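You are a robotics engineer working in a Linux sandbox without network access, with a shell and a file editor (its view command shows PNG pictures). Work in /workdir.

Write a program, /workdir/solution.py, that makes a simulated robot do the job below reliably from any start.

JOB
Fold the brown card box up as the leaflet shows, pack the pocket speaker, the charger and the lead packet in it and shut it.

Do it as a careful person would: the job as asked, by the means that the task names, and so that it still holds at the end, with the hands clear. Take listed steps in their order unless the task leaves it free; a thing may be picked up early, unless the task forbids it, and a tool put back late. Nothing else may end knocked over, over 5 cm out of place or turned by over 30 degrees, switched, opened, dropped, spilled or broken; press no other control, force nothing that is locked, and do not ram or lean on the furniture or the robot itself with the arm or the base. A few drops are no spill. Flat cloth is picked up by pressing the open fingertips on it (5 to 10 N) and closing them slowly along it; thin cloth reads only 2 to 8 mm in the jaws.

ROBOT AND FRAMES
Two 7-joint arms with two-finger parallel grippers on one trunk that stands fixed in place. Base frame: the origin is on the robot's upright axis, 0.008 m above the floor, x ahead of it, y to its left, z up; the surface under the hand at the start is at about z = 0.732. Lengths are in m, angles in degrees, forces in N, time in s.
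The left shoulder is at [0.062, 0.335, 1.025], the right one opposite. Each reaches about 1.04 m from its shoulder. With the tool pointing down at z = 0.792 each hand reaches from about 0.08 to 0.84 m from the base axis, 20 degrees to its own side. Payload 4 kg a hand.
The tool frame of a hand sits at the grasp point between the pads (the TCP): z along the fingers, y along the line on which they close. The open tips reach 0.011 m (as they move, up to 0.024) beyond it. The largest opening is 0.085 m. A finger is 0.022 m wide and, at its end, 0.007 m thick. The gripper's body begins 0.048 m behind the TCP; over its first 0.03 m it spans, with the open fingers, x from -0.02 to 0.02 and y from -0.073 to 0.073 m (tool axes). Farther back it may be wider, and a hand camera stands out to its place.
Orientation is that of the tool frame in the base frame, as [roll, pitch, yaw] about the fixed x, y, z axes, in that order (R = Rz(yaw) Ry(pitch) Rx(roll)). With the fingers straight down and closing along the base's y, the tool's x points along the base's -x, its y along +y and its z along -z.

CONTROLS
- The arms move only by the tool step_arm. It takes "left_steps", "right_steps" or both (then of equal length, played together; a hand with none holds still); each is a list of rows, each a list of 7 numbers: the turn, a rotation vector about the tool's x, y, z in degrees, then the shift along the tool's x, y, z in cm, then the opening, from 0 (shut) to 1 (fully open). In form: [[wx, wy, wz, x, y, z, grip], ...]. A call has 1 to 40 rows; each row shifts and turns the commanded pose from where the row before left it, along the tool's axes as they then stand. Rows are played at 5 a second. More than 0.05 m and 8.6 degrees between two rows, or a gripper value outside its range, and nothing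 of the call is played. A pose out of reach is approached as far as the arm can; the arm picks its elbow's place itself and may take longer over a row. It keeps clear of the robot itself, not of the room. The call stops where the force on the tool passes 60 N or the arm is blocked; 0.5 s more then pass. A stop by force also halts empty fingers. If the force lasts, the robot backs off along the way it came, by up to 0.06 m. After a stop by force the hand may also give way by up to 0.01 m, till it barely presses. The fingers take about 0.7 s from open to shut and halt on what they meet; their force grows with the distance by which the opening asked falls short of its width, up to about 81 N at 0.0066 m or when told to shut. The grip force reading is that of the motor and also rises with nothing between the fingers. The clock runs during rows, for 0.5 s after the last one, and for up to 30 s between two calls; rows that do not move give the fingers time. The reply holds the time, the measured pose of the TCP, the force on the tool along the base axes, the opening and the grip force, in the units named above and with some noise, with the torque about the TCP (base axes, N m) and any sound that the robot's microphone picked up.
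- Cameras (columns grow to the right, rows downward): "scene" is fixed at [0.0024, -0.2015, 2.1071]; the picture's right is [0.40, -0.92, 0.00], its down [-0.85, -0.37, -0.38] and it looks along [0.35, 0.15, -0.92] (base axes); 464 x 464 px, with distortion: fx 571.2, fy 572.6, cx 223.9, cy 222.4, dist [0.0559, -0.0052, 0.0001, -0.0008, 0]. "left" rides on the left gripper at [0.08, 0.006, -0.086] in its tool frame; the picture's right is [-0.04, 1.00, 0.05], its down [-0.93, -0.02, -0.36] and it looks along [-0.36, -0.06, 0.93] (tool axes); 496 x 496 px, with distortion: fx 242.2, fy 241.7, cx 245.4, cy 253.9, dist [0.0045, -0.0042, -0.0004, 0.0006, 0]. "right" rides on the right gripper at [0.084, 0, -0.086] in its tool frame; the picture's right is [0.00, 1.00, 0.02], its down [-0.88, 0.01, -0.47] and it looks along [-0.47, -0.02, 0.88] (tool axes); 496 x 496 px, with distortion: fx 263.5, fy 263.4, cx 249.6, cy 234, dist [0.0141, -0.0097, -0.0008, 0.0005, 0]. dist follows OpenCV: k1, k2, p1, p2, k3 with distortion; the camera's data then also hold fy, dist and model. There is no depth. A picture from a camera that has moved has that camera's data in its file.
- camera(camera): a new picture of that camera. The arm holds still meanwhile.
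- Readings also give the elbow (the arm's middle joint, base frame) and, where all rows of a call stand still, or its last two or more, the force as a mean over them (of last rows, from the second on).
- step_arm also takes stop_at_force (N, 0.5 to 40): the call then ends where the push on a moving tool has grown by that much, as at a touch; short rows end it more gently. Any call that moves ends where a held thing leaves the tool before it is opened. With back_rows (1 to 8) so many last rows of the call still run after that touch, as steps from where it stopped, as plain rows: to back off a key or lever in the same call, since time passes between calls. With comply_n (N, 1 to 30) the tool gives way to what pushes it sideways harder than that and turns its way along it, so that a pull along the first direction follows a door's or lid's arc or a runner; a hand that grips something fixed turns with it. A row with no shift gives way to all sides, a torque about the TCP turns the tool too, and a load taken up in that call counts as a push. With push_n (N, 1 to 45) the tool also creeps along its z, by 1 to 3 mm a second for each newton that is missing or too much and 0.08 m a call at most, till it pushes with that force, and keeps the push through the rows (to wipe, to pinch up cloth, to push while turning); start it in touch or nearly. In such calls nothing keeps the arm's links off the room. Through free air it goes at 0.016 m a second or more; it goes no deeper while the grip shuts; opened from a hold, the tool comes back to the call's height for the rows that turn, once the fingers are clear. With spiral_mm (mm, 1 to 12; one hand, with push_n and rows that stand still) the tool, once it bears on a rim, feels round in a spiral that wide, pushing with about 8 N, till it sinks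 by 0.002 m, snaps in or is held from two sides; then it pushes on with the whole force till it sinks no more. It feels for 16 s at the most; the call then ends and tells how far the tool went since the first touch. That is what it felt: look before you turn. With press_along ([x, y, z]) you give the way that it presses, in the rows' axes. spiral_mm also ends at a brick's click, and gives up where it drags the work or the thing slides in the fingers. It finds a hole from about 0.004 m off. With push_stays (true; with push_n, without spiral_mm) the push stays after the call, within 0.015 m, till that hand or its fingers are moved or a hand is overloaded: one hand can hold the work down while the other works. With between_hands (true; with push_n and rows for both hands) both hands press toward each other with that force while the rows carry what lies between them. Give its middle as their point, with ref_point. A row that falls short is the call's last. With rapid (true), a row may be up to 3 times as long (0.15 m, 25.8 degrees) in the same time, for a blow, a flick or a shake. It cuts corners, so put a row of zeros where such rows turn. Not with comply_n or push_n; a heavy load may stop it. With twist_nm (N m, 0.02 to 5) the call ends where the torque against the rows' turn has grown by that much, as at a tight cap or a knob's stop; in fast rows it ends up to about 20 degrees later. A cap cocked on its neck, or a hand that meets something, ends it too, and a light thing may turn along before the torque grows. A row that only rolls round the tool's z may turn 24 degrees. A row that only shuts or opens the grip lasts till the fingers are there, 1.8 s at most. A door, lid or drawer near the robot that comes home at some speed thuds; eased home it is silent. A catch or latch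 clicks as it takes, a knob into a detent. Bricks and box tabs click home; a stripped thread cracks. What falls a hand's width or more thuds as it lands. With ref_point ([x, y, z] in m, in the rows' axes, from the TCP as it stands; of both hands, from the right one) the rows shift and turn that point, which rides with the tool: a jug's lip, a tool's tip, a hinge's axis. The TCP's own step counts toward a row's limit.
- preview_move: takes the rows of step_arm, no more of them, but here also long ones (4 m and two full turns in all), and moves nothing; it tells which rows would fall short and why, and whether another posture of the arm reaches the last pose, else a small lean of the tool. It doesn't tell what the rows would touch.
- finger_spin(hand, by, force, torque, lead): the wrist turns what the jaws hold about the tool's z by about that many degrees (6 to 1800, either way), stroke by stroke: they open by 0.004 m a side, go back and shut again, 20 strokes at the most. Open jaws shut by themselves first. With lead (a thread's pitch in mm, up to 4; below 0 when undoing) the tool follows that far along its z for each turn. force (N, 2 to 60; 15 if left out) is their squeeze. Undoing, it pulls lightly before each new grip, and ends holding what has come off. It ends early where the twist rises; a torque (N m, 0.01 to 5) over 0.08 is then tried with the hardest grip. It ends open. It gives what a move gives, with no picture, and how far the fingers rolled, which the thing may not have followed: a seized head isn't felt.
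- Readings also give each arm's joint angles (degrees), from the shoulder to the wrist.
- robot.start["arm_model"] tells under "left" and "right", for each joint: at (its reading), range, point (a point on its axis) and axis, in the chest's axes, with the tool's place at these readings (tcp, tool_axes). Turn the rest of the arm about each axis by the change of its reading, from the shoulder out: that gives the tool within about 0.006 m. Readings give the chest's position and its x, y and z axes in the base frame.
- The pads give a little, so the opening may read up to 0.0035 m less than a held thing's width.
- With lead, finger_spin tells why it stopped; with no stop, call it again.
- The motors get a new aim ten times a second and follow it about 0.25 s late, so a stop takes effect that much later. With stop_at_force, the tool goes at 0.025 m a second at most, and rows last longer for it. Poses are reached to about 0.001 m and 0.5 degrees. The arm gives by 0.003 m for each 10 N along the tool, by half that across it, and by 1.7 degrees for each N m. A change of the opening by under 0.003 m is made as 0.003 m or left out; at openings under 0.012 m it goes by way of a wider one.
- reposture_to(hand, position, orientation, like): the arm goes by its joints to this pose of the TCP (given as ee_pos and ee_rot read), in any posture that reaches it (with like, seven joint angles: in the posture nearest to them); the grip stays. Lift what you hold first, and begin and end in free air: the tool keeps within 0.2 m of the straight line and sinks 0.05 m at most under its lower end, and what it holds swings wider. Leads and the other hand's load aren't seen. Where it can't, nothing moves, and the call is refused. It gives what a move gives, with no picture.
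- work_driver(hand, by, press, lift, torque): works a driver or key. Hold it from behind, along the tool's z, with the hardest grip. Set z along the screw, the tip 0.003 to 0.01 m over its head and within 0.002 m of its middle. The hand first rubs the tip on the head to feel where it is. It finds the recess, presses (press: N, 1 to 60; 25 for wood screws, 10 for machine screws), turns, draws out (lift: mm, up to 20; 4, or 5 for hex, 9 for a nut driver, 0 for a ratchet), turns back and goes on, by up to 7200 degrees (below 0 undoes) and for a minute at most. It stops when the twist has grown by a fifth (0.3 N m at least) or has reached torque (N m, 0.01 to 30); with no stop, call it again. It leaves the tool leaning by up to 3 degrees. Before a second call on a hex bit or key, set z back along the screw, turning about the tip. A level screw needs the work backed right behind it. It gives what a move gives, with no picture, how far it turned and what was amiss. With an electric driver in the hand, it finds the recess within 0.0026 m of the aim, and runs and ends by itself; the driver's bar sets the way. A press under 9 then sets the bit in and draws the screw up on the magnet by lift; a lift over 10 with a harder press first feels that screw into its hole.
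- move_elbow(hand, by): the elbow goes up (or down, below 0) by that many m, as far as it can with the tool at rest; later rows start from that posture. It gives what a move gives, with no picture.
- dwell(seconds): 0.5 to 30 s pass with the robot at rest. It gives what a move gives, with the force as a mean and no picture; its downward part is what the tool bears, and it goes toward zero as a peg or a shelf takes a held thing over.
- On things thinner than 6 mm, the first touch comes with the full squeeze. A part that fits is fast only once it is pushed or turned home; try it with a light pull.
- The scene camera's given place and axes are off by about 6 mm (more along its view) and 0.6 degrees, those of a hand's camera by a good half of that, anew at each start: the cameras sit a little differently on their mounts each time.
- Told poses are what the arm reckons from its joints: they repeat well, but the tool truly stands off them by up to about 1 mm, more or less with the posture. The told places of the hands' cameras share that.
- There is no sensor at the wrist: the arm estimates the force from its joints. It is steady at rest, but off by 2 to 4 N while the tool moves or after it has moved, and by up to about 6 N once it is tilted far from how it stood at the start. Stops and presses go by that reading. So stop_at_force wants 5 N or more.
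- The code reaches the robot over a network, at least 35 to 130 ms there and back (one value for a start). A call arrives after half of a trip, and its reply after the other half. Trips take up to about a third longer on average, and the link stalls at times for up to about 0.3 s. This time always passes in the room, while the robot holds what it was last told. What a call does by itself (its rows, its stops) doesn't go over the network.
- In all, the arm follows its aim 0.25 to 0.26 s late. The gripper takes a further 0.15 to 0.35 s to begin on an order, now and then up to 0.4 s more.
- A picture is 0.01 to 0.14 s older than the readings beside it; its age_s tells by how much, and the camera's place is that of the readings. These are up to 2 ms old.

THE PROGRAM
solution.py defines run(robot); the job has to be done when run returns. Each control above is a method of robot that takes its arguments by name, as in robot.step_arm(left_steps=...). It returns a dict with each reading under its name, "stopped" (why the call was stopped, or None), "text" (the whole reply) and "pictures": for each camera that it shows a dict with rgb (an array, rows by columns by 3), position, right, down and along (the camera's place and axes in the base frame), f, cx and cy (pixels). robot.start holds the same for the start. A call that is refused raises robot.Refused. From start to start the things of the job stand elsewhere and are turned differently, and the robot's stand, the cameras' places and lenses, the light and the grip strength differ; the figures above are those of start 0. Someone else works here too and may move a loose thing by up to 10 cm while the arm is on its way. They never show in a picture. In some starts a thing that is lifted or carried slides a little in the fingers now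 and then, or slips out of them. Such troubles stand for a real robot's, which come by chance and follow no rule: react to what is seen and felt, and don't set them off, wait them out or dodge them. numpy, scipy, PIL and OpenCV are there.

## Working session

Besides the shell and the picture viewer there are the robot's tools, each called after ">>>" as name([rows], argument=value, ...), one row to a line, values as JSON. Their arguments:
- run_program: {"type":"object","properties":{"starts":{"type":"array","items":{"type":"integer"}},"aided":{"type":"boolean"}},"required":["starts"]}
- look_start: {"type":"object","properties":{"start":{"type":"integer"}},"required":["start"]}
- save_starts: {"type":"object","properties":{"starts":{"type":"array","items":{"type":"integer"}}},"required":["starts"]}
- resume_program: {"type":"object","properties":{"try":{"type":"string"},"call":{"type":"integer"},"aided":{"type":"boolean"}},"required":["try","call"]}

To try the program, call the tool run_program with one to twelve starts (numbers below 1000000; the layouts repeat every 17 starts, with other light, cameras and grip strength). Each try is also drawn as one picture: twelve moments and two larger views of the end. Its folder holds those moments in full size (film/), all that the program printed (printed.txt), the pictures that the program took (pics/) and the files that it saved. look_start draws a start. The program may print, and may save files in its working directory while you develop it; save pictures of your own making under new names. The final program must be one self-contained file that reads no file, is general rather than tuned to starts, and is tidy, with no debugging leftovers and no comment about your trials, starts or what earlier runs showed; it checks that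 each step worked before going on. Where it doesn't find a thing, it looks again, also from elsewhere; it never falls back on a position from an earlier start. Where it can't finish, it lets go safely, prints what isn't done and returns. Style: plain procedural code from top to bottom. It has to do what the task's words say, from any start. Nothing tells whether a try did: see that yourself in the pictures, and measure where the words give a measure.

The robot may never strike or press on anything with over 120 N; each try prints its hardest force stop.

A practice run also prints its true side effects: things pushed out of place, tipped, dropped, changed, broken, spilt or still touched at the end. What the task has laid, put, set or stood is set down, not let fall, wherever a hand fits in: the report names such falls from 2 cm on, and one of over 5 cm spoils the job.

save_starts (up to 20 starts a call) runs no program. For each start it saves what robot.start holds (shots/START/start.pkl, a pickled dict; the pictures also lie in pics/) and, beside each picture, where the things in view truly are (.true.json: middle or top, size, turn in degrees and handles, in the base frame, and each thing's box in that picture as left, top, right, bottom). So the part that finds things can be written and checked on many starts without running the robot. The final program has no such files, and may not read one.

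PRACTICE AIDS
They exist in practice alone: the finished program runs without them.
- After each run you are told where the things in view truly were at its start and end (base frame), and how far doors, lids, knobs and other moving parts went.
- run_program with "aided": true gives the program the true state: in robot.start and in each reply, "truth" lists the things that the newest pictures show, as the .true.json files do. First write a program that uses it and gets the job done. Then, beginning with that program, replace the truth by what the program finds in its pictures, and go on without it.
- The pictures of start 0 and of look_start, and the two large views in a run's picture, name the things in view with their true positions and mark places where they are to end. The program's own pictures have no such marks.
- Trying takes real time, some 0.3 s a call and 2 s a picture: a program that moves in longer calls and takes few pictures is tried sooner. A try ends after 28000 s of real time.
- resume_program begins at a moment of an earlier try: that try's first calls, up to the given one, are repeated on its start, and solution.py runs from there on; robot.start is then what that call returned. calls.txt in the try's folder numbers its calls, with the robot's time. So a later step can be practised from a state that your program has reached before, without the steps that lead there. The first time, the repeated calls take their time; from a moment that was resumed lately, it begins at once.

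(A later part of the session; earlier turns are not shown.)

>>> run_program(starts=[17,18,19,20,21,22,23,24,25,26,27,28], aided=true)

```text
start 17: the program ran to its end; ended at 22 s after 15 calls; force stops 0; side effects: none; picture: runs/039_start17/film.png
truly, at the start (base frame, m): brown card box middle [0.373, 0.158, 0.734], turned -114.0 degrees; pocket speaker middle [0.613, 0.419, 0.742], turned 80.0 degrees; brown card box inside top [0.375, 0.158, 0.735], turned -114.0 degrees; charger middle [0.446, 0.357, 0.743], turned 79.0 degrees; lead packet middle [0.393, -0.126, 0.741], turned 163.0 degrees; brown card box right lid wing middle [0.476, 0.006, 0.734], turned to 0.0 degrees (shut 90.0, open 0.0); brown card box right back ear middle [0.401, 0.027, 0.734], turned to 0.0 degrees (shut 90.0, open 0.0); brown card box lid middle [0.514, 0.097, 0.734], turned to -0.0 degrees (shut 90.0, open 0.0); brown card box back wall middle [0.446, 0.126, 0.734], turned to -0.0 degrees (shut 90.0, open 0.0); brown card box lid flap middle [0.577, 0.069, 0.734], turned to 0.0 degrees (shut 90.0, open 0.0); brown card box right side middle [0.329, 0.058, 0.734], turned to 0.0 degrees (shut 90.0, open 0.0); brown card box left lid wing middle [0.555, 0.186, 0.734], turned to 0.0 degrees (shut 90.0, open 0.0); leaflet middle [0.657, -0.23, 0.865], turned -84.0 degrees; brown card box right front ear middle [0.254, 0.091, 0.734], turned to -0.0 degrees (shut 90.0, open 0.0); brown card box left back ear middle [0.489, 0.227, 0.734], turned to 0.0 degrees (shut 90.0, open 0.0); brown card box front wall middle [0.3, 0.19, 0.734], turned to -0.0 degrees (shut 90.0, open 0.0)
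truly, at the end (base frame, m): brown card box middle [0.373, 0.158, 0.734], turned -114.0 degrees; pocket speaker middle [0.613, 0.419, 0.742], turned 80.0 degrees; brown card box inside top [0.375, 0.158, 0.735], turned -114.0 degrees; charger middle [0.446, 0.357, 0.743], turned 79.0 degrees; lead packet middle [0.393, -0.126, 0.741], turned 163.0 degrees; brown card box right back ear middle [0.401, 0.027, 0.734], turned to 0.0 degrees (shut 90.0, open 0.0); brown card box left side middle [0.417, 0.258, 0.734], turned to 0.0 degrees (shut 90.0, open 0.0); brown card box back wall middle [0.446, 0.126, 0.734], turned to -0.0 degrees (shut 90.0, open 0.0); brown card box left back ear middle [0.489, 0.227, 0.734], turned to 0.0 degrees (shut 90.0, open 0.0); brown card box right side middle [0.329, 0.058, 0.734], turned to 0.0 degrees (shut 90.0, open 0.0); brown card box right lid wing middle [0.476, 0.006, 0.734], turned to 0.0 degrees (shut 90.0, open 0.0); brown card box left front ear middle [0.342, 0.291, 0.734], turned to -0.0 degrees (shut 90.0, open 0.0); brown card box lid middle [0.514, 0.097, 0.734], turned to 0.0 degrees (shut 90.0, open 0.0); brown card box front wall middle [0.3, 0.19, 0.734], turned to -0.0 degrees (shut 90.0, open 0.0); brown card box wall top middle [0.277, 0.2, 0.734], turned to -0.0 degrees (shut 90.0, open 0.0); brown card box left lid wing middle [0.555, 0.186, 0.734], turned to 0.0 degrees (shut 90.0, open 0.0)
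truly, parts that move: brown card box right lid wing turns from 90 (shut) to 0 (open) degrees: 0 at the start, 0 to 0 on the way, 0 at the end; brown card box right back ear turns from 90 (shut) to 0 (open) degrees: 0 at the start, 0 to 0 on the way, 0 at the end; brown card box lid turns from 90 (shut) to 0 (open) degrees: -0 at the start, -0 to -0 on the way, 0 at the end; brown card box back wall turns from 90 (shut) to 0 (open) degrees: -0 at the start, -0 to -0 on the way, -0 at the end; brown card box lid flap turns from 90 (shut) to 0 (open) degrees: 0 at the start, 0 to 0 on the way, 0 at the end; brown card box right side turns from 90 (shut) to 0 (open) degrees: 0 at the start, 0 to 0 on the way, 0 at the end; brown card box left lid wing turns from 90 (shut) to 0 (open) degrees: 0 at the start, 0 to 0 on the way, 0 at the end; brown card box right front ear turns from 90 (shut) to 0 (open) degrees: -0 at the start, -0 to -0 on the way, -0 at the end

start 18: the program ran to its end; ended at 20 s after 15 calls; force stops 0; side effects: none; picture: runs/039_start18/film.png
truly, at the start (base frame, m): brown card box middle [0.501, -0.023, 0.75], turned -72.0 degrees; pocket speaker middle [0.687, 0.281, 0.759], turned -144.0 degrees; brown card box inside top [0.503, -0.022, 0.752], turned -72.0 degrees; charger middle [0.509, -0.279, 0.759], turned -149.0 degrees; lead packet middle [0.613, 0.22, 0.759], turned 75.0 degrees; brown card box right front ear middle [0.457, -0.152, 0.75], turned to -0.0 degrees (shut 90.0, open 0.0); brown card box right side middle [0.535, -0.127, 0.75], turned to 0.0 degrees (shut 90.0, open 0.0); brown card box right back ear middle [0.609, -0.102, 0.75], turned to 0.0 degrees (shut 90.0, open 0.0); brown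 card box front wall middle [0.426, -0.047, 0.75], turned to -0.0 degrees (shut 90.0, open 0.0); brown card box wall top middle [0.401, -0.055, 0.75], turned to -0.0 degrees (shut 90.0, open 0.0); brown card box inner wall middle [0.377, -0.063, 0.75], turned to -0.0 degrees (shut 90.0, open 0.0); brown card box left back ear middle [0.542, 0.105, 0.75], turned to 0.0 degrees (shut 90.0, open 0.0); brown card box left side middle [0.467, 0.081, 0.75], turned to 0.0 degrees (shut 90.0, open 0.0); leaflet middle [0.766, -0.371, 0.882], turned -87.0 degrees; brown card box back wall middle [0.576, 0.001, 0.75], turned to -0.0 degrees (shut 90.0, open 0.0); brown card box right lid wing middle [0.679, -0.068, 0.75], turned to 0.0 degrees (shut 90.0, open 0.0)
truly, at the end (base frame, m): brown card box middle [0.501, -0.023, 0.75], turned -72.0 degrees; brown card box inside top [0.503, -0.022, 0.752], turned -72.0 degrees; charger middle [0.509, -0.279, 0.759], turned -149.0 degrees; lead packet middle [0.613, 0.22, 0.759], turned 75.0 degrees; brown card box left back ear middle [0.542, 0.105, 0.75], turned to 0.0 degrees (shut 90.0, open 0.0); brown card box right side middle [0.535, -0.127, 0.75], turned to 0.0 degrees (shut 90.0, open 0.0); brown card box right back ear middle [0.609, -0.102, 0.75], turned to 0.0 degrees (shut 90.0, open 0.0); brown card box back wall middle [0.576, 0.001, 0.75], turned to -0.0 degrees (shut 90.0, open 0.0); brown card box left side middle [0.467, 0.081, 0.75], turned to 0.0 degrees (shut 90.0, open 0.0); brown card box left lid wing middle [0.619, 0.118, 0.75], turned to 0.0 degrees (shut 90.0, open 0.0); brown card box right front ear middle [0.457, -0.152, 0.75], turned to -0.0 degrees (shut 90.0, open 0.0); brown card box lid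 middle [0.647, 0.024, 0.75], turned to 0.0 degrees (shut 90.0, open 0.0); brown card box front wall middle [0.426, -0.047, 0.75], turned to 0.0 degrees (shut 90.0, open 0.0); brown card box right lid wing middle [0.679, -0.068, 0.75], turned to 0.0 degrees (shut 90.0, open 0.0); brown card box wall top middle [0.401, -0.055, 0.75], turned to -0.0 degrees (shut 90.0, open 0.0); brown card box left front ear middle [0.39, 0.056, 0.75], turned to 0.0 degrees (shut 90.0, open 0.0)
truly, parts that move: brown card box right front ear turns from 90 (shut) to 0 (open) degrees: -0 at the start, -0 to -0 on the way, -0 at the end; brown card box right side turns from 90 (shut) to 0 (open) degrees: 0 at the start, 0 to 0 on the way, 0 at the end; brown card box right back ear turns from 90 (shut) to 0 (open) degrees: 0 at the start, 0 to 0 on the way, 0 at the end; brown card box front wall turns from 90 (shut) to 0 (open) degrees: -0 at the start, -0 to -0 on the way, 0 at the end; brown card box wall top turns from 90 (shut) to 0 (open) degrees: -0 at the start, -0 to -0 on the way, -0 at the end; brown card box inner wall turns from 90 (shut) to 0 (open) degrees: -0 at the start, -0 to -0 on the way, -0 at the end; brown card box left back ear turns from 90 (shut) to 0 (open) degrees: 0 at the start, 0 to 0 on the way, 0 at the end; brown card box left side turns from 90 (shut) to 0 (open) degrees: 0 at the start, 0 to 0 on the way, 0 at the end

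start 19: the program ran to its end; ended at 21 s after 15 calls; force stops 0; side effects: none; picture: runs/039_start19/film.png
truly, at the start (base frame, m): brown card box middle [0.522, -0.073, 0.739], turned -73.0 degrees; pocket speaker middle [0.576, -0.282, 0.747], turned 86.0 degrees; brown card box inside top [0.523, -0.072, 0.74], turned -73.0 degrees; charger middle [0.408, 0.163, 0.747], turned 19.0 degrees; lead packet middle [0.563, 0.164, 0.746], turned 63.0 degrees; brown card box right front ear middle [0.476, -0.201, 0.739], turned to -0.0 degrees (shut 90.0, open 0.0); brown card box right side middle [0.554, -0.177, 0.739], turned to 0.0 degrees (shut 90.0, open 0.0); brown card box front wall middle [0.446, -0.096, 0.739], turned to -0.0 degrees (shut 90.0, open 0.0); brown card box wall top middle [0.421, -0.104, 0.739], turned to -0.0 degrees (shut 90.0, open 0.0); brown card box inner wall middle [0.397, -0.111, 0.739], turned to 0.0 degrees (shut 90.0, open 0.0); brown card box right back ear middle [0.629, -0.154, 0.739], turned to 0.0 degrees (shut 90.0, open 0.0); brown card box left back ear middle [0.565, 0.054, 0.739], turned to 0.0 degrees (shut 90.0, open 0.0); brown card box left lid wing middle [0.641, 0.067, 0.739], turned to 0.0 degrees (shut 90.0, open 0.0); brown card box back wall middle [0.597, -0.049, 0.739], turned to -0.0 degrees (shut 90.0, open 0.0); brown card box left side middle [0.489, 0.031, 0.739], turned to 0.0 degrees (shut 90.0, open 0.0); brown card box right lid wing middle [0.699, -0.121, 0.739], turned to 0.0 degrees (shut 90.0, open 0.0)
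truly, at the end (base frame, m): brown card box middle [0.522, -0.073, 0.739], turned -73.0 degrees; pocket speaker middle [0.576, -0.282, 0.747], turned 86.0 degrees; brown card box inside top [0.523, -0.072, 0.74], turned -73.0 degrees; charger middle [0.408, 0.163, 0.747], turned 19.0 degrees; lead packet middle [0.563, 0.164, 0.746], turned 63.0 degrees; brown card box left back ear middle [0.565, 0.054, 0.739], turned to 0.0 degrees (shut 90.0, open 0.0); brown card box right side middle [0.554, -0.177, 0.739], turned to 0.0 degrees (shut 90.0, open 0.0); brown card box right back ear middle [0.629, -0.154, 0.739], turned to 0.0 degrees (shut 90.0, open 0.0); brown card box back wall middle [0.597, -0.049, 0.739], turned to -0.0 degrees (shut 90.0, open 0.0); brown card box left side middle [0.489, 0.031, 0.739], turned to 0.0 degrees (shut 90.0, open 0.0); brown card box left lid wing middle [0.641, 0.067, 0.739], turned to 0.0 degrees (shut 90.0, open 0.0); brown card box right front ear middle [0.476, -0.201, 0.739], turned to -0.0 degrees (shut 90.0, open 0.0); brown card box lid middle [0.668, -0.028, 0.739], turned to 0.0 degrees (shut 90.0, open 0.0); brown card box front wall middle [0.446, -0.096, 0.739], turned to -0.0 degrees (shut 90.0, open 0.0); brown card box right lid wing middle [0.699, -0.121, 0.739], turned to 0.0 degrees (shut 90.0, open 0.0); brown card box wall top middle [0.421, -0.104, 0.739], turned to -0.0 degrees (shut 90.0, open 0.0)
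truly, parts that move: brown card box right front ear turns from 90 (shut) to 0 (open) degrees: -0 at the start, -0 to -0 on the way, -0 at the end; brown card box right side turns from 90 (shut) to 0 (open) degrees: 0 at the start, 0 to 0 on the way, 0 at the end; brown card box front wall turns from 90 (shut) to 0 (open) degrees: -0 at the start, -0 to -0 on the way, -0 at the end; brown card box wall top turns from 90 (shut) to 0 (open) degrees: -0 at the start, -0 to -0 on the way, -0 at the end; brown card box inner wall turns from 90 (shut) to 0 (open) degrees: 0 at the start, 0 to 0 on the way, 0 at the end; brown card box right back ear turns from 90 (shut) to 0 (open) degrees: 0 at the start, 0 to 0 on the way, 0 at the end; brown card box left back ear turns from 90 (shut) to 0 (open) degrees: 0 at the start, 0 to 0 on the way, 0 at the end; brown card box left lid wing turns from 90 (shut) to 0 (open) degrees: 0 at the start, 0 to 0 on the way, 0 at the end

start 20: the program ran to its end; ended at 21 s after 15 calls; force stops 0; side effects: none; picture: runs/039_start20/film.png
truly, at the start (base frame, m): brown card box middle [0.368, 0.115, 0.743], turned -79.0 degrees; pocket speaker middle [0.352, 0.42, 0.752], turned 169.0 degrees; brown card box inside top [0.37, 0.115, 0.745], turned -79.0 degrees; charger middle [0.384, -0.169, 0.751], turned 139.0 degrees; lead packet middle [0.541, 0.297, 0.751], turned -149.0 degrees; brown card box right side middle [0.389, 0.008, 0.743], turned to 0.0 degrees (shut 90.0, open 0.0); brown card box right front ear middle [0.309, -0.008, 0.743], turned to -0.0 degrees (shut 90.0, open 0.0); brown card box right back ear middle [0.466, 0.023, 0.743], turned to 0.0 degrees (shut 90.0, open 0.0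); brown card box front wall middle [0.29, 0.099, 0.743], turned to -0.0 degrees (shut 90.0, open 0.0); brown card box left lid wing middle [0.502, 0.241, 0.743], turned to 0.0 degrees (shut 90.0, open 0.0); brown card box back wall middle [0.446, 0.13, 0.743], turned to -0.0 degrees (shut 90.0, open 0.0); brown card box wall top middle [0.265, 0.094, 0.743], turned to -0.0 degrees (shut 90.0, open 0.0); brown card box inner wall middle [0.24, 0.09, 0.743], turned to 0.0 degrees (shut 90.0, open 0.0); brown card box right lid wing middle [0.54, 0.049, 0.743], turned to 0.0 degrees (shut 90.0, open 0.0); brown card box left back ear middle [0.424, 0.237, 0.743], turned to 0.0 degrees (shut 90.0, open 0.0); brown card box lid middle [0.518, 0.144, 0.743], turned to -0.0 degrees (shut 90.0, open 0.0)
truly, at the end (base frame, m): brown card box middle [0.368, 0.115, 0.744], turned -79.0 degrees; pocket speaker middle [0.352, 0.42, 0.752], turned 169.0 degrees; brown card box inside top [0.37, 0.115, 0.745], turned -79.0 degrees; charger middle [0.384, -0.169, 0.751], turned 139.0 degrees; lead packet middle [0.541, 0.297, 0.751], turned -149.0 degrees; brown card box left back ear middle [0.424, 0.237, 0.744], turned to 0.0 degrees (shut 90.0, open 0.0); brown card box right side middle [0.389, 0.008, 0.744], turned to 0.0 degrees (shut 90.0, open 0.0); brown card box right back ear middle [0.466, 0.023, 0.744], turned to 0.0 degrees (shut 90.0, open 0.0); brown card box left side middle [0.347, 0.222, 0.744], turned to 0.0 degrees (shut 90.0, open 0.0); brown card box back wall middle [0.446, 0.13, 0.744], turned to 0.0 degrees (shut 90.0, open 0.0); brown card box left lid wing middle [0.502, 0.241, 0.744], turned to 0.0 degrees (shut 90.0, open 0.0); brown card box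 right front ear middle [0.309, -0.008, 0.744], turned to -0.0 degrees (shut 90.0, open 0.0); brown card box lid middle [0.518, 0.144, 0.744], turned to -0.0 degrees (shut 90.0, open 0.0); brown card box right lid wing middle [0.54, 0.049, 0.744], turned to 0.0 degrees (shut 90.0, open 0.0); brown card box front wall middle [0.29, 0.099, 0.744], turned to -0.0 degrees (shut 90.0, open 0.0); brown card box left front ear middle [0.267, 0.206, 0.744], turned to -0.0 degrees (shut 90.0, open 0.0)
truly, parts that move: brown card box right side turns from 90 (shut) to 0 (open) degrees: 0 at the start, 0 to 0 on the way, 0 at the end; brown card box right front ear turns from 90 (shut) to 0 (open) degrees: -0 at the start, -0 to -0 on the way, -0 at the end; brown card box right back ear turns from 90 (shut) to 0 (open) degrees: 0 at the start, 0 to 0 on the way, 0 at the end; brown card box front wall turns from 90 (shut) to 0 (open) degrees: -0 at the start, -0 to -0 on the way, -0 at the end; brown card box left lid wing turns from 90 (shut) to 0 (open) degrees: 0 at the start, 0 to 0 on the way, 0 at the end; brown card box back wall turns from 90 (shut) to 0 (open) degrees: -0 at the start, -0 to -0 on the way, 0 at the end; brown card box wall top turns from 90 (shut) to 0 (open) degrees: -0 at the start, -0 to -0 on the way, -0 at the end; brown card box inner wall turns from 90 (shut) to 0 (open) degrees: 0 at the start, 0 to 0 on the way, 0 at the end

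start 21: the program ran to its end; ended at 21 s after 15 calls; force stops 0; side effects: none; picture: runs/039_start21/film.png
truly, at the start (base frame, m): brown card box middle [0.455, -0.12, 0.75], turned -90.0 degrees; pocket speaker middle [0.477, -0.316, 0.759], turned 159.0 degrees; brown card box inside top [0.456, -0.12, 0.752], turned -90.0 degrees; charger middle [0.417, 0.074, 0.759], turned -78.0 degrees; lead packet middle [0.46, 0.143, 0.758], turned 138.0 degrees; brown card box right back ear middle [0.533, -0.229, 0.75], turned to 0.0 degrees (shut 90.0, open 0.0); brown card box right side middle [0.455, -0.229, 0.75], turned to 0.0 degrees (shut 90.0, open 0.0); brown card box right lid wing middle [0.61, -0.219, 0.75], turned to 0.0 degrees (shut 90.0, open 0.0); brown card box right front ear middle [0.373, -0.229, 0.75], turned to -0.0 degrees (shut 90.0, open 0.0); brown card box back wall middle [0.534, -0.12, 0.75], turned to -0.0 degrees (shut 90.0, open 0.0); brown card box left side middle [0.455, -0.011, 0.75], turned to 0.0 degrees (shut 90.0, open 0.0); brown card box left front ear middle [0.373, -0.011, 0.75], turned to -0.0 degrees (shut 90.0, open 0.0); brown card box left back ear middle [0.533, -0.011, 0.75], turned to 0.0 degrees (shut 90.0, open 0.0); brown card box lid middle [0.608, -0.12, 0.75], turned to -0.0 degrees (shut 90.0, open 0.0); brown card box front wall middle [0.375, -0.12, 0.75], turned to -0.0 degrees (shut 90.0, open 0.0); leaflet middle [0.595, -0.554, 0.881], turned -100.0 degrees
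truly, at the end (base frame, m): brown card box middle [0.455, -0.12, 0.75], turned -90.0 degrees; pocket speaker middle [0.477, -0.316, 0.759], turned 159.0 degrees; brown card box inside top [0.456, -0.12, 0.752], turned -90.0 degrees; charger middle [0.417, 0.074, 0.759], turned -78.0 degrees; brown card box left back ear middle [0.534, -0.011, 0.75], turned to 0.0 degrees (shut 90.0, open 0.0); brown card box right back ear middle [0.533, -0.229, 0.75], turned to 0.0 degrees (shut 90.0, open 0.0); brown card box left side middle [0.455, -0.011, 0.75], turned to 0.0 degrees (shut 90.0, open 0.0); brown card box right side middle [0.455, -0.229, 0.75], turned to 0.0 degrees (shut 90.0, open 0.0); brown card box back wall middle [0.534, -0.12, 0.75], turned to -0.0 degrees (shut 90.0, open 0.0); brown card box right lid wing middle [0.61, -0.219, 0.75], turned to 0.0 degrees (shut 90.0, open 0.0); brown card box left lid wing middle [0.611, -0.022, 0.75], turned to 0.0 degrees (shut 90.0, open 0.0); brown card box left front ear middle [0.373, -0.011, 0.75], turned to -0.0 degrees (shut 90.0, open 0.0); brown card box right front ear middle [0.373, -0.229, 0.75], turned to -0.0 degrees (shut 90.0, open 0.0); brown card box lid middle [0.608, -0.121, 0.75], turned to -0.0 degrees (shut 90.0, open 0.0); brown card box front wall middle [0.375, -0.12, 0.75], turned to -0.0 degrees (shut 90.0, open 0.0); brown card box wall top middle [0.35, -0.12, 0.75], turned to -0.0 degrees (shut 90.0, open 0.0)
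truly, parts that move: brown card box right back ear turns from 90 (shut) to 0 (open) degrees: 0 at the start, 0 to 0 on the way, 0 at the end; brown card box right side turns from 90 (shut) to 0 (open) degrees: 0 at the start, 0 to 0 on the way, 0 at the end; brown card box right lid wing turns from 90 (shut) to 0 (open) degrees: 0 at the start, 0 to 0 on the way, 0 at the end; brown card box right front ear turns from 90 (shut) to 0 (open) degrees: -0 at the start, -0 to -0 on the way, -0 at the end; brown card box back wall turns from 90 (shut) to 0 (open) degrees: -0 at the start, -0 to -0 on the way, -0 at the end; brown card box left side turns from 90 (shut) to 0 (open) degrees: 0 at the start, 0 to 0 on the way, 0 at the end; brown card box left front ear turns from 90 (shut) to 0 (open) degrees: -0 at the start, -0 to -0 on the way, -0 at the end; brown card box left back ear turns from 90 (shut) to 0 (open) degrees: 0 at the start, 0 to 0 on the way, 0 at the end

start 22: the program ran to its end; ended at 20 s after 15 calls; force stops 0; side effects: none; picture: runs/039_start22/film.png
truly, at the start (base frame, m): brown card box middle [0.541, -0.096, 0.735], turned 100.0 degrees; pocket speaker middle [0.643, 0.076, 0.743], turned 144.0 degrees; brown card box inside top [0.54, -0.096, 0.736], turned 100.0 degrees; charger middle [0.464, 0.148, 0.743], turned -159.0 degrees; lead packet middle [0.326, -0.302, 0.743], turned -171.0 degrees; brown card box left back ear middle [0.483, -0.217, 0.735], turned to 0.0 degrees (shut 90.0, open 0.0); brown card box left lid wing middle [0.405, -0.219, 0.735], turned to 0.0 degrees (shut 90.0, open 0.0); brown card box left side middle [0.56, -0.203, 0.735], turned to 0.0 degrees (shut 90.0, open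 0.0); brown card box right back ear middle [0.445, -0.002, 0.735], turned to 0.0 degrees (shut 90.0, open 0.0); brown card box right side middle [0.522, 0.012, 0.735], turned to 0.0 degrees (shut 90.0, open 0.0); brown card box back wall middle [0.463, -0.109, 0.735], turned to -0.0 degrees (shut 90.0, open 0.0); brown card box right lid wing middle [0.371, -0.026, 0.735], turned to 0.0 degrees (shut 90.0, open 0.0); brown card box lid middle [0.39, -0.122, 0.735], turned to -0.0 degrees (shut 90.0, open 0.0); brown card box left front ear middle [0.641, -0.189, 0.735], turned to -0.0 degrees (shut 90.0, open 0.0); brown card box right front ear middle [0.603, 0.026, 0.735], turned to -0.0 degrees (shut 90.0, open 0.0); brown card box lid flap middle [0.322, -0.134, 0.735], turned to 0.0 degrees (shut 90.0, open 0.0)
truly, at the end (base frame, m): brown card box middle [0.541, -0.096, 0.735], turned 100.0 degrees; pocket speaker middle [0.643, 0.076, 0.743], turned 144.0 degrees; brown card box inside top [0.54, -0.096, 0.737], turned 100.0 degrees; charger middle [0.464, 0.148, 0.743], turned -159.0 degrees; lead packet middle [0.326, -0.302, 0.743], turned -171.0 degrees; brown card box left back ear middle [0.483, -0.217, 0.735], turned to 0.0 degrees (shut 90.0, open 0.0); brown card box right side middle [0.522, 0.012, 0.735], turned to 0.0 degrees (shut 90.0, open 0.0); brown card box right back ear middle [0.445, -0.002, 0.735], turned to 0.0 degrees (shut 90.0, open 0.0); brown card box left side middle [0.56, -0.203, 0.735], turned to 0.0 degrees (shut 90.0, open 0.0); brown card box back wall middle [0.463, -0.109, 0.735], turned to 0.0 degrees (shut 90.0, open 0.0); brown card box left lid wing middle [0.405, -0.219, 0.735], turned to 0.0 degrees (shut 90.0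, open 0.0); brown card box right front ear middle [0.603, 0.026, 0.735], turned to -0.0 degrees (shut 90.0, open 0.0); brown card box lid middle [0.391, -0.122, 0.735], turned to -0.0 degrees (shut 90.0, open 0.0); brown card box right lid wing middle [0.371, -0.026, 0.735], turned to 0.0 degrees (shut 90.0, open 0.0); brown card box front wall middle [0.62, -0.082, 0.735], turned to -0.0 degrees (shut 90.0, open 0.0); brown card box left front ear middle [0.641, -0.189, 0.735], turned to -0.0 degrees (shut 90.0, open 0.0)
truly, parts that move: brown card box left back ear turns from 90 (shut) to 0 (open) degrees: 0 at the start, 0 to 0 on the way, 0 at the end; brown card box left lid wing turns from 90 (shut) to 0 (open) degrees: 0 at the start, 0 to 0 on the way, 0 at the end; brown card box left side turns from 90 (shut) to 0 (open) degrees: 0 at the start, 0 to 0 on the way, 0 at the end; brown card box right back ear turns from 90 (shut) to 0 (open) degrees: 0 at the start, 0 to 0 on the way, 0 at the end; brown card box right side turns from 90 (shut) to 0 (open) degrees: 0 at the start, 0 to 0 on the way, 0 at the end; brown card box back wall turns from 90 (shut) to 0 (open) degrees: -0 at the start, -0 to -0 on the way, 0 at the end; brown card box right lid wing turns from 90 (shut) to 0 (open) degrees: 0 at the start, 0 to 0 on the way, 0 at the end; brown card box lid turns from 90 (shut) to 0 (open) degrees: -0 at the start, -0 to -0 on the way, -0 at the end

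start 23: the program ran to its end; ended at 21 s after 15 calls; force stops 0; side effects: none; picture: runs/039_start23/film.png
truly, at the start (base frame, m): brown card box middle [0.461, 0.165, 0.738], turned -43.0 degrees; pocket speaker middle [0.535, 0.434, 0.746], turned -28.0 degrees; brown card box inside top [0.463, 0.166, 0.739], turned -43.0 degrees; charger middle [0.47, -0.052, 0.746], turned -33.0 degrees; lead packet middle [0.375, 0.472, 0.746], turned -14.0 degrees; brown card box inner wall middle [0.372, 0.07, 0.738], turned to 0.0 degrees (shut 90.0, open 0.0); brown card box wall top middle [0.389, 0.088, 0.738], turned to -0.0 degrees (shut 90.0, open 0.0); brown card box front wall middle [0.407, 0.107, 0.738], turned to -0.0 degrees (shut 90.0, open 0.0); brown card box right front ear middle [0.484, 0.03, 0.738], turned to -0.0 degrees (shut 90.0, open 0.0); brown card box left front ear middle [0.326, 0.18, 0.738], turned to -0.0 degrees (shut 90.0, open 0.0); brown card box right side middle [0.541, 0.09, 0.738], turned to 0.0 degrees (shut 90.0, open 0.0); brown card box left side middle [0.382, 0.24, 0.738], turned to 0.0 degrees (shut 90.0, open 0.0); brown card box left lid wing middle [0.497, 0.345, 0.738], turned to 0.0 degrees (shut 90.0, open 0.0); brown card box back wall middle [0.516, 0.222, 0.738], turned to -0.0 degrees (shut 90.0, open 0.0); brown card box right back ear middle [0.595, 0.147, 0.738], turned to 0.0 degrees (shut 90.0, open 0.0); brown card box left back ear middle [0.436, 0.297, 0.738], turned to 0.0 degrees (shut 90.0, open 0.0)
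truly, at the end (base frame, m): brown card box middle [0.461, 0.165, 0.738], turned -43.0 degrees; pocket speaker middle [0.535, 0.434, 0.746], turned -28.0 degrees; brown card box inside top [0.463, 0.166, 0.74], turned -43.0 degrees; charger middle [0.47, -0.052, 0.746], turned -33.0 degrees; lead packet middle [0.375, 0.472, 0.746], turned -14.0 degrees; brown card box back wall middle [0.516, 0.222, 0.738], turned to -0.0 degrees (shut 90.0, open 0.0); brown card box right side middle [0.541, 0.09, 0.738], turned to 0.0 degrees (shut 90.0, open 0.0); brown card box left back ear middle [0.436, 0.297, 0.738], turned to 0.0 degrees (shut 90.0, open 0.0); brown card box left lid wing middle [0.497, 0.345, 0.738], turned to 0.0 degrees (shut 90.0, open 0.0); brown card box lid middle [0.567, 0.276, 0.738], turned to 0.0 degrees (shut 90.0, open 0.0); brown card box front wall middle [0.407, 0.107, 0.738], turned to 0.0 degrees (shut 90.0, open 0.0); brown card box right front ear middle [0.484, 0.03, 0.738], turned to 0.0 degrees (shut 90.0, open 0.0); brown card box right back ear middle [0.595, 0.147, 0.738], turned to 0.0 degrees (shut 90.0, open 0.0); brown card box wall top middle [0.389, 0.088, 0.738], turned to 0.0 degrees (shut 90.0, open 0.0); brown card box left side middle [0.382, 0.24, 0.738], turned to 0.0 degrees (shut 90.0, open 0.0); brown card box inner wall middle [0.372, 0.07, 0.738], turned to 0.0 degrees (shut 90.0, open 0.0)
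truly, parts that move: brown card box inner wall turns from 90 (shut) to 0 (open) degrees: 0 at the start, 0 to 0 on the way, 0 at the end; brown card box wall top turns from 90 (shut) to 0 (open) degrees: -0 at the start, -0 to -0 on the way, 0 at the end; brown card box front wall turns from 90 (shut) to 0 (open) degrees: -0 at the start, -0 to -0 on the way, 0 at the end; brown card box right front ear turns from 90 (shut) to 0 (open) degrees: -0 at the start, -0 to -0 on the way, 0 at the end; brown card box left front ear turns from 90 (shut) to 0 (open) degrees: -0 at the start, -0 to -0 on the way, -0 at the end; brown card box right side turns from 90 (shut) to 0 (open) degrees: 0 at the start, 0 to 0 on the way, 0 at the end; brown card box left side turns from 90 (shut) to 0 (open) degrees: 0 at the start, 0 to 0 on the way, 0 at the end; brown card box left lid wing turns from 90 (shut) to 0 (open) degrees: 0 at the start, 0 to 0 on the way, 0 at the end

start 24: the program ran to its end; ended at 20 s after 15 calls; force stops 0; side effects: none; picture: runs/039_start24/film.png
truly, at the start (base frame, m): brown card box middle [0.416, 0.137, 0.734], turned 104.0 degrees; pocket speaker middle [0.462, -0.221, 0.743], turned 131.0 degrees; brown card box inside top [0.414, 0.136, 0.735], turned 104.0 degrees; charger middle [0.247, 0.335, 0.742], turned -124.0 degrees; lead packet middle [0.462, 0.435, 0.741], turned 6.0 degrees; leaflet middle [0.658, -0.208, 0.865], turned -88.0 degrees; brown card box right front ear middle [0.469, 0.262, 0.734], turned to -0.0 degrees (shut 90.0, open 0.0); brown card box right side middle [0.389, 0.243, 0.734], turned to 0.0 degrees (shut 90.0, open 0.0); wash basket middle [0.667, -0.64, 0.772], turned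 -85.0 degrees; brown card box right back ear middle [0.313, 0.224, 0.734], turned to 0.0 degrees (shut 90.0, open 0.0); brown card box inner wall middle [0.542, 0.168, 0.734], turned to -0.0 degrees (shut 90.0, open 0.0); brown card box wall top middle [0.518, 0.162, 0.734], turned to -0.0 degrees (shut 90.0, open 0.0); brown card box left side middle [0.442, 0.031, 0.734], turned to -0.0 degrees (shut 90.0, open 0.0); brown card box left back ear middle [0.365, 0.012, 0.734], turned to 0.0 degrees (shut 90.0, open 0.0); brown card box front wall middle [0.492, 0.156, 0.734], turned to -0.0 degrees (shut 90.0, open 0.0)
truly, at the end (base frame, m): brown card box middle [0.416, 0.137, 0.734], turned 104.0 degrees; pocket speaker middle [0.462, -0.221, 0.743], turned 131.0 degrees; brown card box inside top [0.414, 0.136, 0.735], turned 104.0 degrees; charger middle [0.247, 0.335, 0.742], turned -124.0 degrees; lead packet middle [0.462, 0.435, 0.741], turned 6.0 degrees; brown card box left back ear middle [0.365, 0.012, 0.734], turned to 0.0 degrees (shut 90.0, open 0.0); brown card box right side middle [0.389, 0.243, 0.734], turned to 0.0 degrees (shut 90.0, open 0.0); brown card box right back ear middle [0.313, 0.224, 0.734], turned to 0.0 degrees (shut 90.0, open 0.0); brown card box left side middle [0.442, 0.031, 0.734], turned to 0.0 degrees (shut 90.0, open 0.0); brown card box back wall middle [0.339, 0.118, 0.734], turned to 0.0 degrees (shut 90.0, open 0.0); brown card box left lid wing middle [0.288, 0.004, 0.734], turned to 0.0 degrees (shut 90.0, open 0.0); brown card box right front ear middle [0.469, 0.262, 0.734], turned to -0.0 degrees (shut 90.0, open 0.0); brown card box lid middle [0.267, 0.1, 0.734], turned to 0.0 degrees (shut 90.0, open 0.0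); brown card box front wall middle [0.492, 0.156, 0.734], turned to -0.0 degrees (shut 90.0, open 0.0); brown card box right lid wing middle [0.241, 0.195, 0.734], turned to 0.0 degrees (shut 90.0, open 0.0); brown card box left front ear middle [0.521, 0.051, 0.734], turned to -0.0 degrees (shut 90.0, open 0.0)
truly, parts that move: brown card box right front ear turns from 90 (shut) to 0 (open) degrees: -0 at the start, -0 to -0 on the way, -0 at the end; brown card box right side turns from 90 (shut) to 0 (open) degrees: 0 at the start, 0 to 0 on the way, 0 at the end; brown card box right back ear turns from 90 (shut) to 0 (open) degrees: 0 at the start, 0 to 0 on the way, 0 at the end; brown card box inner wall turns from 90 (shut) to 0 (open) degrees: -0 at the start, -0 to -0 on the way, -0 at the end; brown card box wall top turns from 90 (shut) to 0 (open) degrees: -0 at the start, -0 to -0 on the way, -0 at the end; brown card box left side turns from 90 (shut) to 0 (open) degrees: -0 at the start, -0 to -0 on the way, 0 at the end; brown card box left back ear turns from 90 (shut) to 0 (open) degrees: 0 at the start, 0 to 0 on the way, 0 at the end; brown card box front wall turns from 90 (shut) to 0 (open) degrees: -0 at the start, -0 to -0 on the way, -0 at the end

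start 25: the program ran to its end; ended at 20 s after 15 calls; force stops 0; side effects: none; picture: runs/039_start25/film.png
truly, at the start (base frame, m): brown card box middle [0.632, 0.032, 0.747], turned -98.0 degrees; pocket speaker middle [0.669, -0.266, 0.757], turned 41.0 degrees; brown card box inside top [0.634, 0.032, 0.749], turned -98.0 degrees; charger middle [0.601, 0.291, 0.755], turned -102.0 degrees; lead packet middle [0.738, 0.21, 0.754], turned -112.0 degrees; brown card box right front ear middle [0.537, -0.065, 0.747], turned to -0.0 degrees (shut 90.0, open 0.0); brown card box left front ear middle [0.565, 0.151, 0.747], turned to -0.0 degrees (shut 90.0, open 0.0); brown card box right side middle [0.618, -0.076, 0.747], turned to 0.0 degrees (shut 90.0, open 0.0); brown card box left side middle [0.646, 0.141, 0.747], turned to 0.0 degrees (shut 90.0, open 0.0); brown card box right back ear middle [0.696, -0.086, 0.747], turned to 0.0 degrees (shut 90.0, open 0.0); brown card box wall top middle [0.528, 0.046, 0.747], turned to -0.0 degrees (shut 90.0, open 0.0); brown card box front wall middle [0.553, 0.043, 0.747], turned to -0.0 degrees (shut 90.0, open 0.0); brown card box inner wall middle [0.503, 0.049, 0.747], turned to 0.0 degrees (shut 90.0, open 0.0); brown card box left back ear middle [0.724, 0.13, 0.747], turned to 0.0 degrees (shut 90.0, open 0.0); brown card box right lid wing middle [0.774, -0.085, 0.747], turned to 0.0 degrees (shut 90.0, open 0.0); brown card box back wall middle [0.711, 0.022, 0.747], turned to -0.0 degrees (shut 90.0, open 0.0)
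truly, at the end (base frame, m): brown card box middle [0.632, 0.032, 0.747], turned -98.0 degrees; pocket speaker middle [0.669, -0.266, 0.757], turned 41.0 degrees; brown card box inside top [0.634, 0.032, 0.749], turned -98.0 degrees; charger middle [0.601, 0.291, 0.755], turned -102.0 degrees; lead packet middle [0.738, 0.21, 0.754], turned -112.0 degrees; brown card box right back ear middle [0.696, -0.086, 0.747], turned to 0.0 degrees (shut 90.0, open 0.0); brown card box left side middle [0.646, 0.141, 0.747], turned to 0.0 degrees (shut 90.0, open 0.0); brown card box left back ear middle [0.724, 0.13, 0.747], turned to 0.0 degrees (shut 90.0, open 0.0); brown card box right side middle [0.618, -0.076, 0.747], turned to 0.0 degrees (shut 90.0, open 0.0); brown card box back wall middle [0.711, 0.022, 0.747], turned to 0.0 degrees (shut 90.0, open 0.0); brown card box right lid wing middle [0.774, -0.085, 0.747], turned to 0.0 degrees (shut 90.0, open 0.0); brown card box left front ear middle [0.565, 0.151, 0.747], turned to -0.0 degrees (shut 90.0, open 0.0); brown card box lid middle [0.784, 0.012, 0.747], turned to -0.0 degrees (shut 90.0, open 0.0); brown card box left lid wing middle [0.799, 0.109, 0.747], turned to 0.0 degrees (shut 90.0, open 0.0); brown card box front wall middle [0.554, 0.043, 0.747], turned to -0.0 degrees (shut 90.0, open 0.0); brown card box right front ear middle [0.537, -0.065, 0.747], turned to -0.0 degrees (shut 90.0, open 0.0)
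truly, parts that move: brown card box right front ear turns from 90 (shut) to 0 (open) degrees: -0 at the start, -0 to -0 on the way, -0 at the end; brown card box left front ear turns from 90 (shut) to 0 (open) degrees: -0 at the start, -0 to -0 on the way, -0 at the end; brown card box right side turns from 90 (shut) to 0 (open) degrees: 0 at the start, 0 to 0 on the way, 0 at the end; brown card box left side turns from 90 (shut) to 0 (open) degrees: 0 at the start, 0 to 0 on the way, 0 at the end; brown card box right back ear turns from 90 (shut) to 0 (open) degrees: 0 at the start, 0 to 0 on the way, 0 at the end; brown card box wall top turns from 90 (shut) to 0 (open) degrees: -0 at the start, -0 to -0 on the way, -0 at the end; brown card box front wall turns from 90 (shut) to 0 (open) degrees: -0 at the start, -0 to -0 on the way, -0 at the end; brown card box inner wall turns from 90 (shut) to 0 (open) degrees: 0 at the start, 0 to 0 on the way, 0 at the end

start 26: the program ran to its end; ended at 20 s after 15 calls; force stops 0; side effects: none; picture: runs/039_start26/film.png
truly, at the start (base frame, m): brown card box middle [0.514, 0.035, 0.751], turned 69.0 degrees; pocket speaker middle [0.702, 0.226, 0.76], turned 81.0 degrees; brown card box inside top [0.513, 0.035, 0.753], turned 69.0 degrees; charger middle [0.362, -0.129, 0.759], turned 53.0 degrees; lead packet middle [0.47, 0.225, 0.759], turned -51.0 degrees; brown card box left front ear middle [0.551, -0.097, 0.751], turned to -0.0 degrees (shut 90.0, open 0.0); brown card box left side middle [0.475, -0.067, 0.751], turned to 0.0 degrees (shut 90.0, open 0.0); brown card box right back ear middle [0.481, 0.165, 0.751], turned to 0.0 degrees (shut 90.0, open 0.0); brown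 card box left back ear middle [0.401, -0.038, 0.751], turned to 0.0 degrees (shut 90.0, open 0.0); brown card box right lid wing middle [0.405, 0.183, 0.751], turned to 0.0 degrees (shut 90.0, open 0.0); brown card box front wall middle [0.588, 0.006, 0.751], turned to -0.0 degrees (shut 90.0, open 0.0); brown card box wall top middle [0.612, -0.004, 0.751], turned to -0.0 degrees (shut 90.0, open 0.0); brown card box inner wall middle [0.636, -0.013, 0.751], turned to 0.0 degrees (shut 90.0, open 0.0); brown card box right side middle [0.554, 0.136, 0.751], turned to 0.0 degrees (shut 90.0, open 0.0); leaflet middle [0.708, -0.375, 0.883], turned -95.0 degrees; brown card box back wall middle [0.441, 0.064, 0.751], turned to -0.0 degrees (shut 90.0, open 0.0)
truly, at the end (base frame, m): brown card box middle [0.514, 0.035, 0.751], turned 69.0 degrees; pocket speaker middle [0.702, 0.226, 0.76], turned 81.0 degrees; brown card box inside top [0.513, 0.035, 0.753], turned 69.0 degrees; charger middle [0.362, -0.129, 0.759], turned 53.0 degrees; lead packet middle [0.47, 0.225, 0.759], turned -51.0 degrees; brown card box right back ear middle [0.481, 0.165, 0.751], turned to 0.0 degrees (shut 90.0, open 0.0); brown card box left side middle [0.475, -0.067, 0.751], turned to 0.0 degrees (shut 90.0, open 0.0); brown card box back wall middle [0.441, 0.064, 0.751], turned to -0.0 degrees (shut 90.0, open 0.0); brown card box left back ear middle [0.401, -0.038, 0.751], turned to 0.0 degrees (shut 90.0, open 0.0); brown card box right side middle [0.554, 0.136, 0.751], turned to 0.0 degrees (shut 90.0, open 0.0); brown card box right lid wing middle [0.405, 0.183, 0.751], turned to 0.0 degrees (shut 90.0, open 0.0); brown card box left front ear middle [0.551, -0.097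, 0.751], turned to -0.0 degrees (shut 90.0, open 0.0); brown card box lid middle [0.372, 0.091, 0.751], turned to 0.0 degrees (shut 90.0, open 0.0); brown card box front wall middle [0.588, 0.006, 0.751], turned to -0.0 degrees (shut 90.0, open 0.0); brown card box wall top middle [0.612, -0.004, 0.751], turned to 0.0 degrees (shut 90.0, open 0.0); brown card box left lid wing middle [0.334, 0.0, 0.751], turned to 0.0 degrees (shut 90.0, open 0.0)
truly, parts that move: brown card box left front ear turns from 90 (shut) to 0 (open) degrees: -0 at the start, -0 to -0 on the way, -0 at the end; brown card box left side turns from 90 (shut) to 0 (open) degrees: 0 at the start, 0 to 0 on the way, 0 at the end; brown card box right back ear turns from 90 (shut) to 0 (open) degrees: 0 at the start, 0 to 0 on the way, 0 at the end; brown card box left back ear turns from 90 (shut) to 0 (open) degrees: 0 at the start, 0 to 0 on the way, 0 at the end; brown card box right lid wing turns from 90 (shut) to 0 (open) degrees: 0 at the start, 0 to 0 on the way, 0 at the end; brown card box front wall turns from 90 (shut) to 0 (open) degrees: -0 at the start, -0 to -0 on the way, -0 at the end; brown card box wall top turns from 90 (shut) to 0 (open) degrees: -0 at the start, -0 to -0 on the way, 0 at the end; brown card box inner wall turns from 90 (shut) to 0 (open) degrees: 0 at the start, 0 to 0 on the way, 0 at the end

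start 27: the program ran to its end; ended at 21 s after 15 calls; force stops 0; side effects: none; picture: runs/039_start27/film.png
truly, at the start (base frame, m): brown card box middle [0.487, 0.029, 0.744], turned 1.0 degrees; pocket speaker middle [0.512, 0.335, 0.752], turned -23.0 degrees; brown card box inside top [0.487, 0.031, 0.745], turned 1.0 degrees; charger middle [0.645, 0.251, 0.752], turned -104.0 degrees; lead packet middle [0.448, -0.256, 0.751], turned 144.0 degrees; brown card box lid flap middle [0.483, 0.252, 0.744], turned to 0.0 degrees (shut 90.0, open 0.0); brown card box wall top middle [0.489, -0.076, 0.744], turned to -0.0 degrees (shut 90.0, open 0.0); brown card box inner wall middle [0.489, -0.102, 0.744], turned to 0.0 degrees (shut 90.0, open 0.0); brown card box front wall middle [0.488, -0.05, 0.744], turned to -0.0 degrees (shut 90.0, open 0.0); brown card box left front ear middle [0.379, -0.055, 0.744], turned to -0.0 degrees (shut 90.0, open 0.0); brown card box lid middle [0.485, 0.182, 0.744], turned to -0.0 degrees (shut 90.0, open 0.0); brown card box left lid wing middle [0.386, 0.183, 0.744], turned to 0.0 degrees (shut 90.0, open 0.0); brown card box left side middle [0.378, 0.027, 0.744], turned to 0.0 degrees (shut 90.0, open 0.0); brown card box right lid wing middle [0.583, 0.186, 0.744], turned to 0.0 degrees (shut 90.0, open 0.0); brown card box right front ear middle [0.597, -0.051, 0.744], turned to -0.0 degrees (shut 90.0, open 0.0); brown card box back wall middle [0.486, 0.108, 0.744], turned to -0.0 degrees (shut 90.0, open 0.0)
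truly, at the end (base frame, m): brown card box middle [0.487, 0.029, 0.744], turned 1.0 degrees; pocket speaker middle [0.512, 0.335, 0.752], turned -23.0 degrees; brown card box inside top [0.487, 0.031, 0.745], turned 1.0 degrees; lead packet middle [0.448, -0.256, 0.751], turned 144.0 degrees; brown card box lid middle [0.485, 0.182, 0.744], turned to 0.0 degrees (shut 90.0, open 0.0); brown card box back wall middle [0.486, 0.108, 0.744], turned to -0.0 degrees (shut 90.0, open 0.0); brown card box front wall middle [0.488, -0.05, 0.744], turned to 0.0 degrees (shut 90.0, open 0.0); brown card box wall top middle [0.489, -0.076, 0.744], turned to 0.0 degrees (shut 90.0, open 0.0); brown card box inner wall middle [0.489, -0.102, 0.744], turned to 0.0 degrees (shut 90.0, open 0.0); brown card box right lid wing middle [0.583, 0.186, 0.744], turned to 0.0 degrees (shut 90.0, open 0.0); brown card box lid flap middle [0.483, 0.252, 0.744], turned to 0.0 degrees (shut 90.0, open 0.0); brown card box left lid wing middle [0.386, 0.183, 0.744], turned to 0.0 degrees (shut 90.0, open 0.0); brown card box left side middle [0.378, 0.027, 0.744], turned to 0.0 degrees (shut 90.0, open 0.0); brown card box right side middle [0.596, 0.031, 0.744], turned to 0.0 degrees (shut 90.0, open 0.0); brown card box right back ear middle [0.595, 0.109, 0.744], turned to 0.0 degrees (shut 90.0, open 0.0); brown card box left back ear middle [0.377, 0.106, 0.744], turned to 0.0 degrees (shut 90.0, open 0.0)
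truly, parts that move: brown card box lid flap turns from 90 (shut) to 0 (open) degrees: 0 at the start, 0 to 0 on the way, 0 at the end; brown card box wall top turns from 90 (shut) to 0 (open) degrees: -0 at the start, -0 to -0 on the way, 0 at the end; brown card box inner wall turns from 90 (shut) to 0 (open) degrees: 0 at the start, 0 to 0 on the way, 0 at the end; brown card box front wall turns from 90 (shut) to 0 (open) degrees: -0 at the start, -0 to -0 on the way, 0 at the end; brown card box left front ear turns from 90 (shut) to 0 (open) degrees: -0 at the start, -0 to -0 on the way, -0 at the end; brown card box lid turns from 90 (shut) to 0 (open) degrees: -0 at the start, -0 to -0 on the way, 0 at the end; brown card box left lid wing turns from 90 (shut) to 0 (open) degrees: 0 at the start, 0 to 0 on the way, 0 at the end; brown card box left side turns from 90 (shut) to 0 (open) degrees: 0 at the start, 0 to 0 on the way, 0 at the end

start 28: the program ran to its end; ended at 20 s after 15 calls; force stops 0; side effects: none; picture: runs/039_start28/film.png
truly, at the start (base frame, m): brown card box middle [0.436, 0.179, 0.733], turned -179.0 degrees; pocket speaker middle [0.32, 0.448, 0.741], turned 99.0 degrees; brown card box inside top [0.436, 0.177, 0.734], turned -179.0 degrees; charger middle [0.416, 0.491, 0.742], turned 25.0 degrees; lead packet middle [0.571, -0.105, 0.741], turned 8.0 degrees; brown card box right lid wing middle [0.341, 0.021, 0.733], turned to 0.0 degrees (shut 90.0, open 0.0); brown card box lid middle [0.439, 0.025, 0.733], turned to -0.0 degrees (shut 90.0, open 0.0); brown card box right back ear middle [0.329, 0.098, 0.733], turned to 0.0 degrees (shut 90.0, open 0.0); brown card box back wall middle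 [0.438, 0.099, 0.733], turned to -0.0 degrees (shut 90.0, open 0.0); brown card box lid flap middle [0.441, -0.044, 0.733], turned to 0.0 degrees (shut 90.0, open 0.0); brown card box right side middle [0.327, 0.176, 0.733], turned to 0.0 degrees (shut 90.0, open 0.0); brown card box left lid wing middle [0.538, 0.025, 0.733], turned to 0.0 degrees (shut 90.0, open 0.0); brown card box left back ear middle [0.547, 0.102, 0.733], turned to 0.0 degrees (shut 90.0, open 0.0); brown card box left side middle [0.545, 0.181, 0.733], turned to 0.0 degrees (shut 90.0, open 0.0); brown card box right front ear middle [0.325, 0.258, 0.733], turned to -0.0 degrees (shut 90.0, open 0.0); brown card box front wall middle [0.434, 0.258, 0.733], turned to -0.0 degrees (shut 90.0, open 0.0)
truly, at the end (base frame, m): brown card box middle [0.436, 0.179, 0.733], turned -179.0 degrees; pocket speaker middle [0.32, 0.448, 0.741], turned 99.0 degrees; brown card box inside top [0.436, 0.177, 0.735], turned -179.0 degrees; lead packet middle [0.571, -0.105, 0.741], turned 8.0 degrees; brown card box lid middle [0.439, 0.025, 0.733], turned to 0.0 degrees (shut 90.0, open 0.0); brown card box back wall middle [0.438, 0.099, 0.733], turned to -0.0 degrees (shut 90.0, open 0.0); brown card box front wall middle [0.434, 0.258, 0.733], turned to 0.0 degrees (shut 90.0, open 0.0); brown card box wall top middle [0.434, 0.284, 0.733], turned to 0.0 degrees (shut 90.0, open 0.0); brown card box inner wall middle [0.433, 0.309, 0.733], turned to 0.0 degrees (shut 90.0, open 0.0); brown card box lid flap middle [0.441, -0.044, 0.733], turned to 0.0 degrees (shut 90.0, open 0.0); brown card box right lid wing middle [0.341, 0.021, 0.733], turned to 0.0 degrees (shut 90.0, open 0.0); brown card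 box left lid wing middle [0.538, 0.025, 0.733], turned to 0.0 degrees (shut 90.0, open 0.0); brown card box left side middle [0.545, 0.181, 0.733], turned to 0.0 degrees (shut 90.0, open 0.0); brown card box right side middle [0.327, 0.176, 0.733], turned to 0.0 degrees (shut 90.0, open 0.0); brown card box right back ear middle [0.329, 0.098, 0.733], turned to 0.0 degrees (shut 90.0, open 0.0); brown card box left back ear middle [0.547, 0.102, 0.733], turned to 0.0 degrees (shut 90.0, open 0.0)
truly, parts that move: brown card box right lid wing turns from 90 (shut) to 0 (open) degrees: 0 at the start, 0 to 0 on the way, 0 at the end; brown card box lid turns from 90 (shut) to 0 (open) degrees: -0 at the start, -0 to -0 on the way, 0 at the end; brown card box right back ear turns from 90 (shut) to 0 (open) degrees: 0 at the start, 0 to 0 on the way, 0 at the end; brown card box back wall turns from 90 (shut) to 0 (open) degrees: -0 at the start, -0 to -0 on the way, -0 at the end; brown card box lid flap turns from 90 (shut) to 0 (open) degrees: 0 at the start, 0 to 0 on the way, 0 at the end; brown card box right side turns from 90 (shut) to 0 (open) degrees: 0 at the start, 0 to 0 on the way, 0 at the end; brown card box left lid wing turns from 90 (shut) to 0 (open) degrees: 0 at the start, 0 to 0 on the way, 0 at the end; brown card box left back ear turns from 90 (shut) to 0 (open) degrees: 0 at the start, 0 to 0 on the way, 0 at the end
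```

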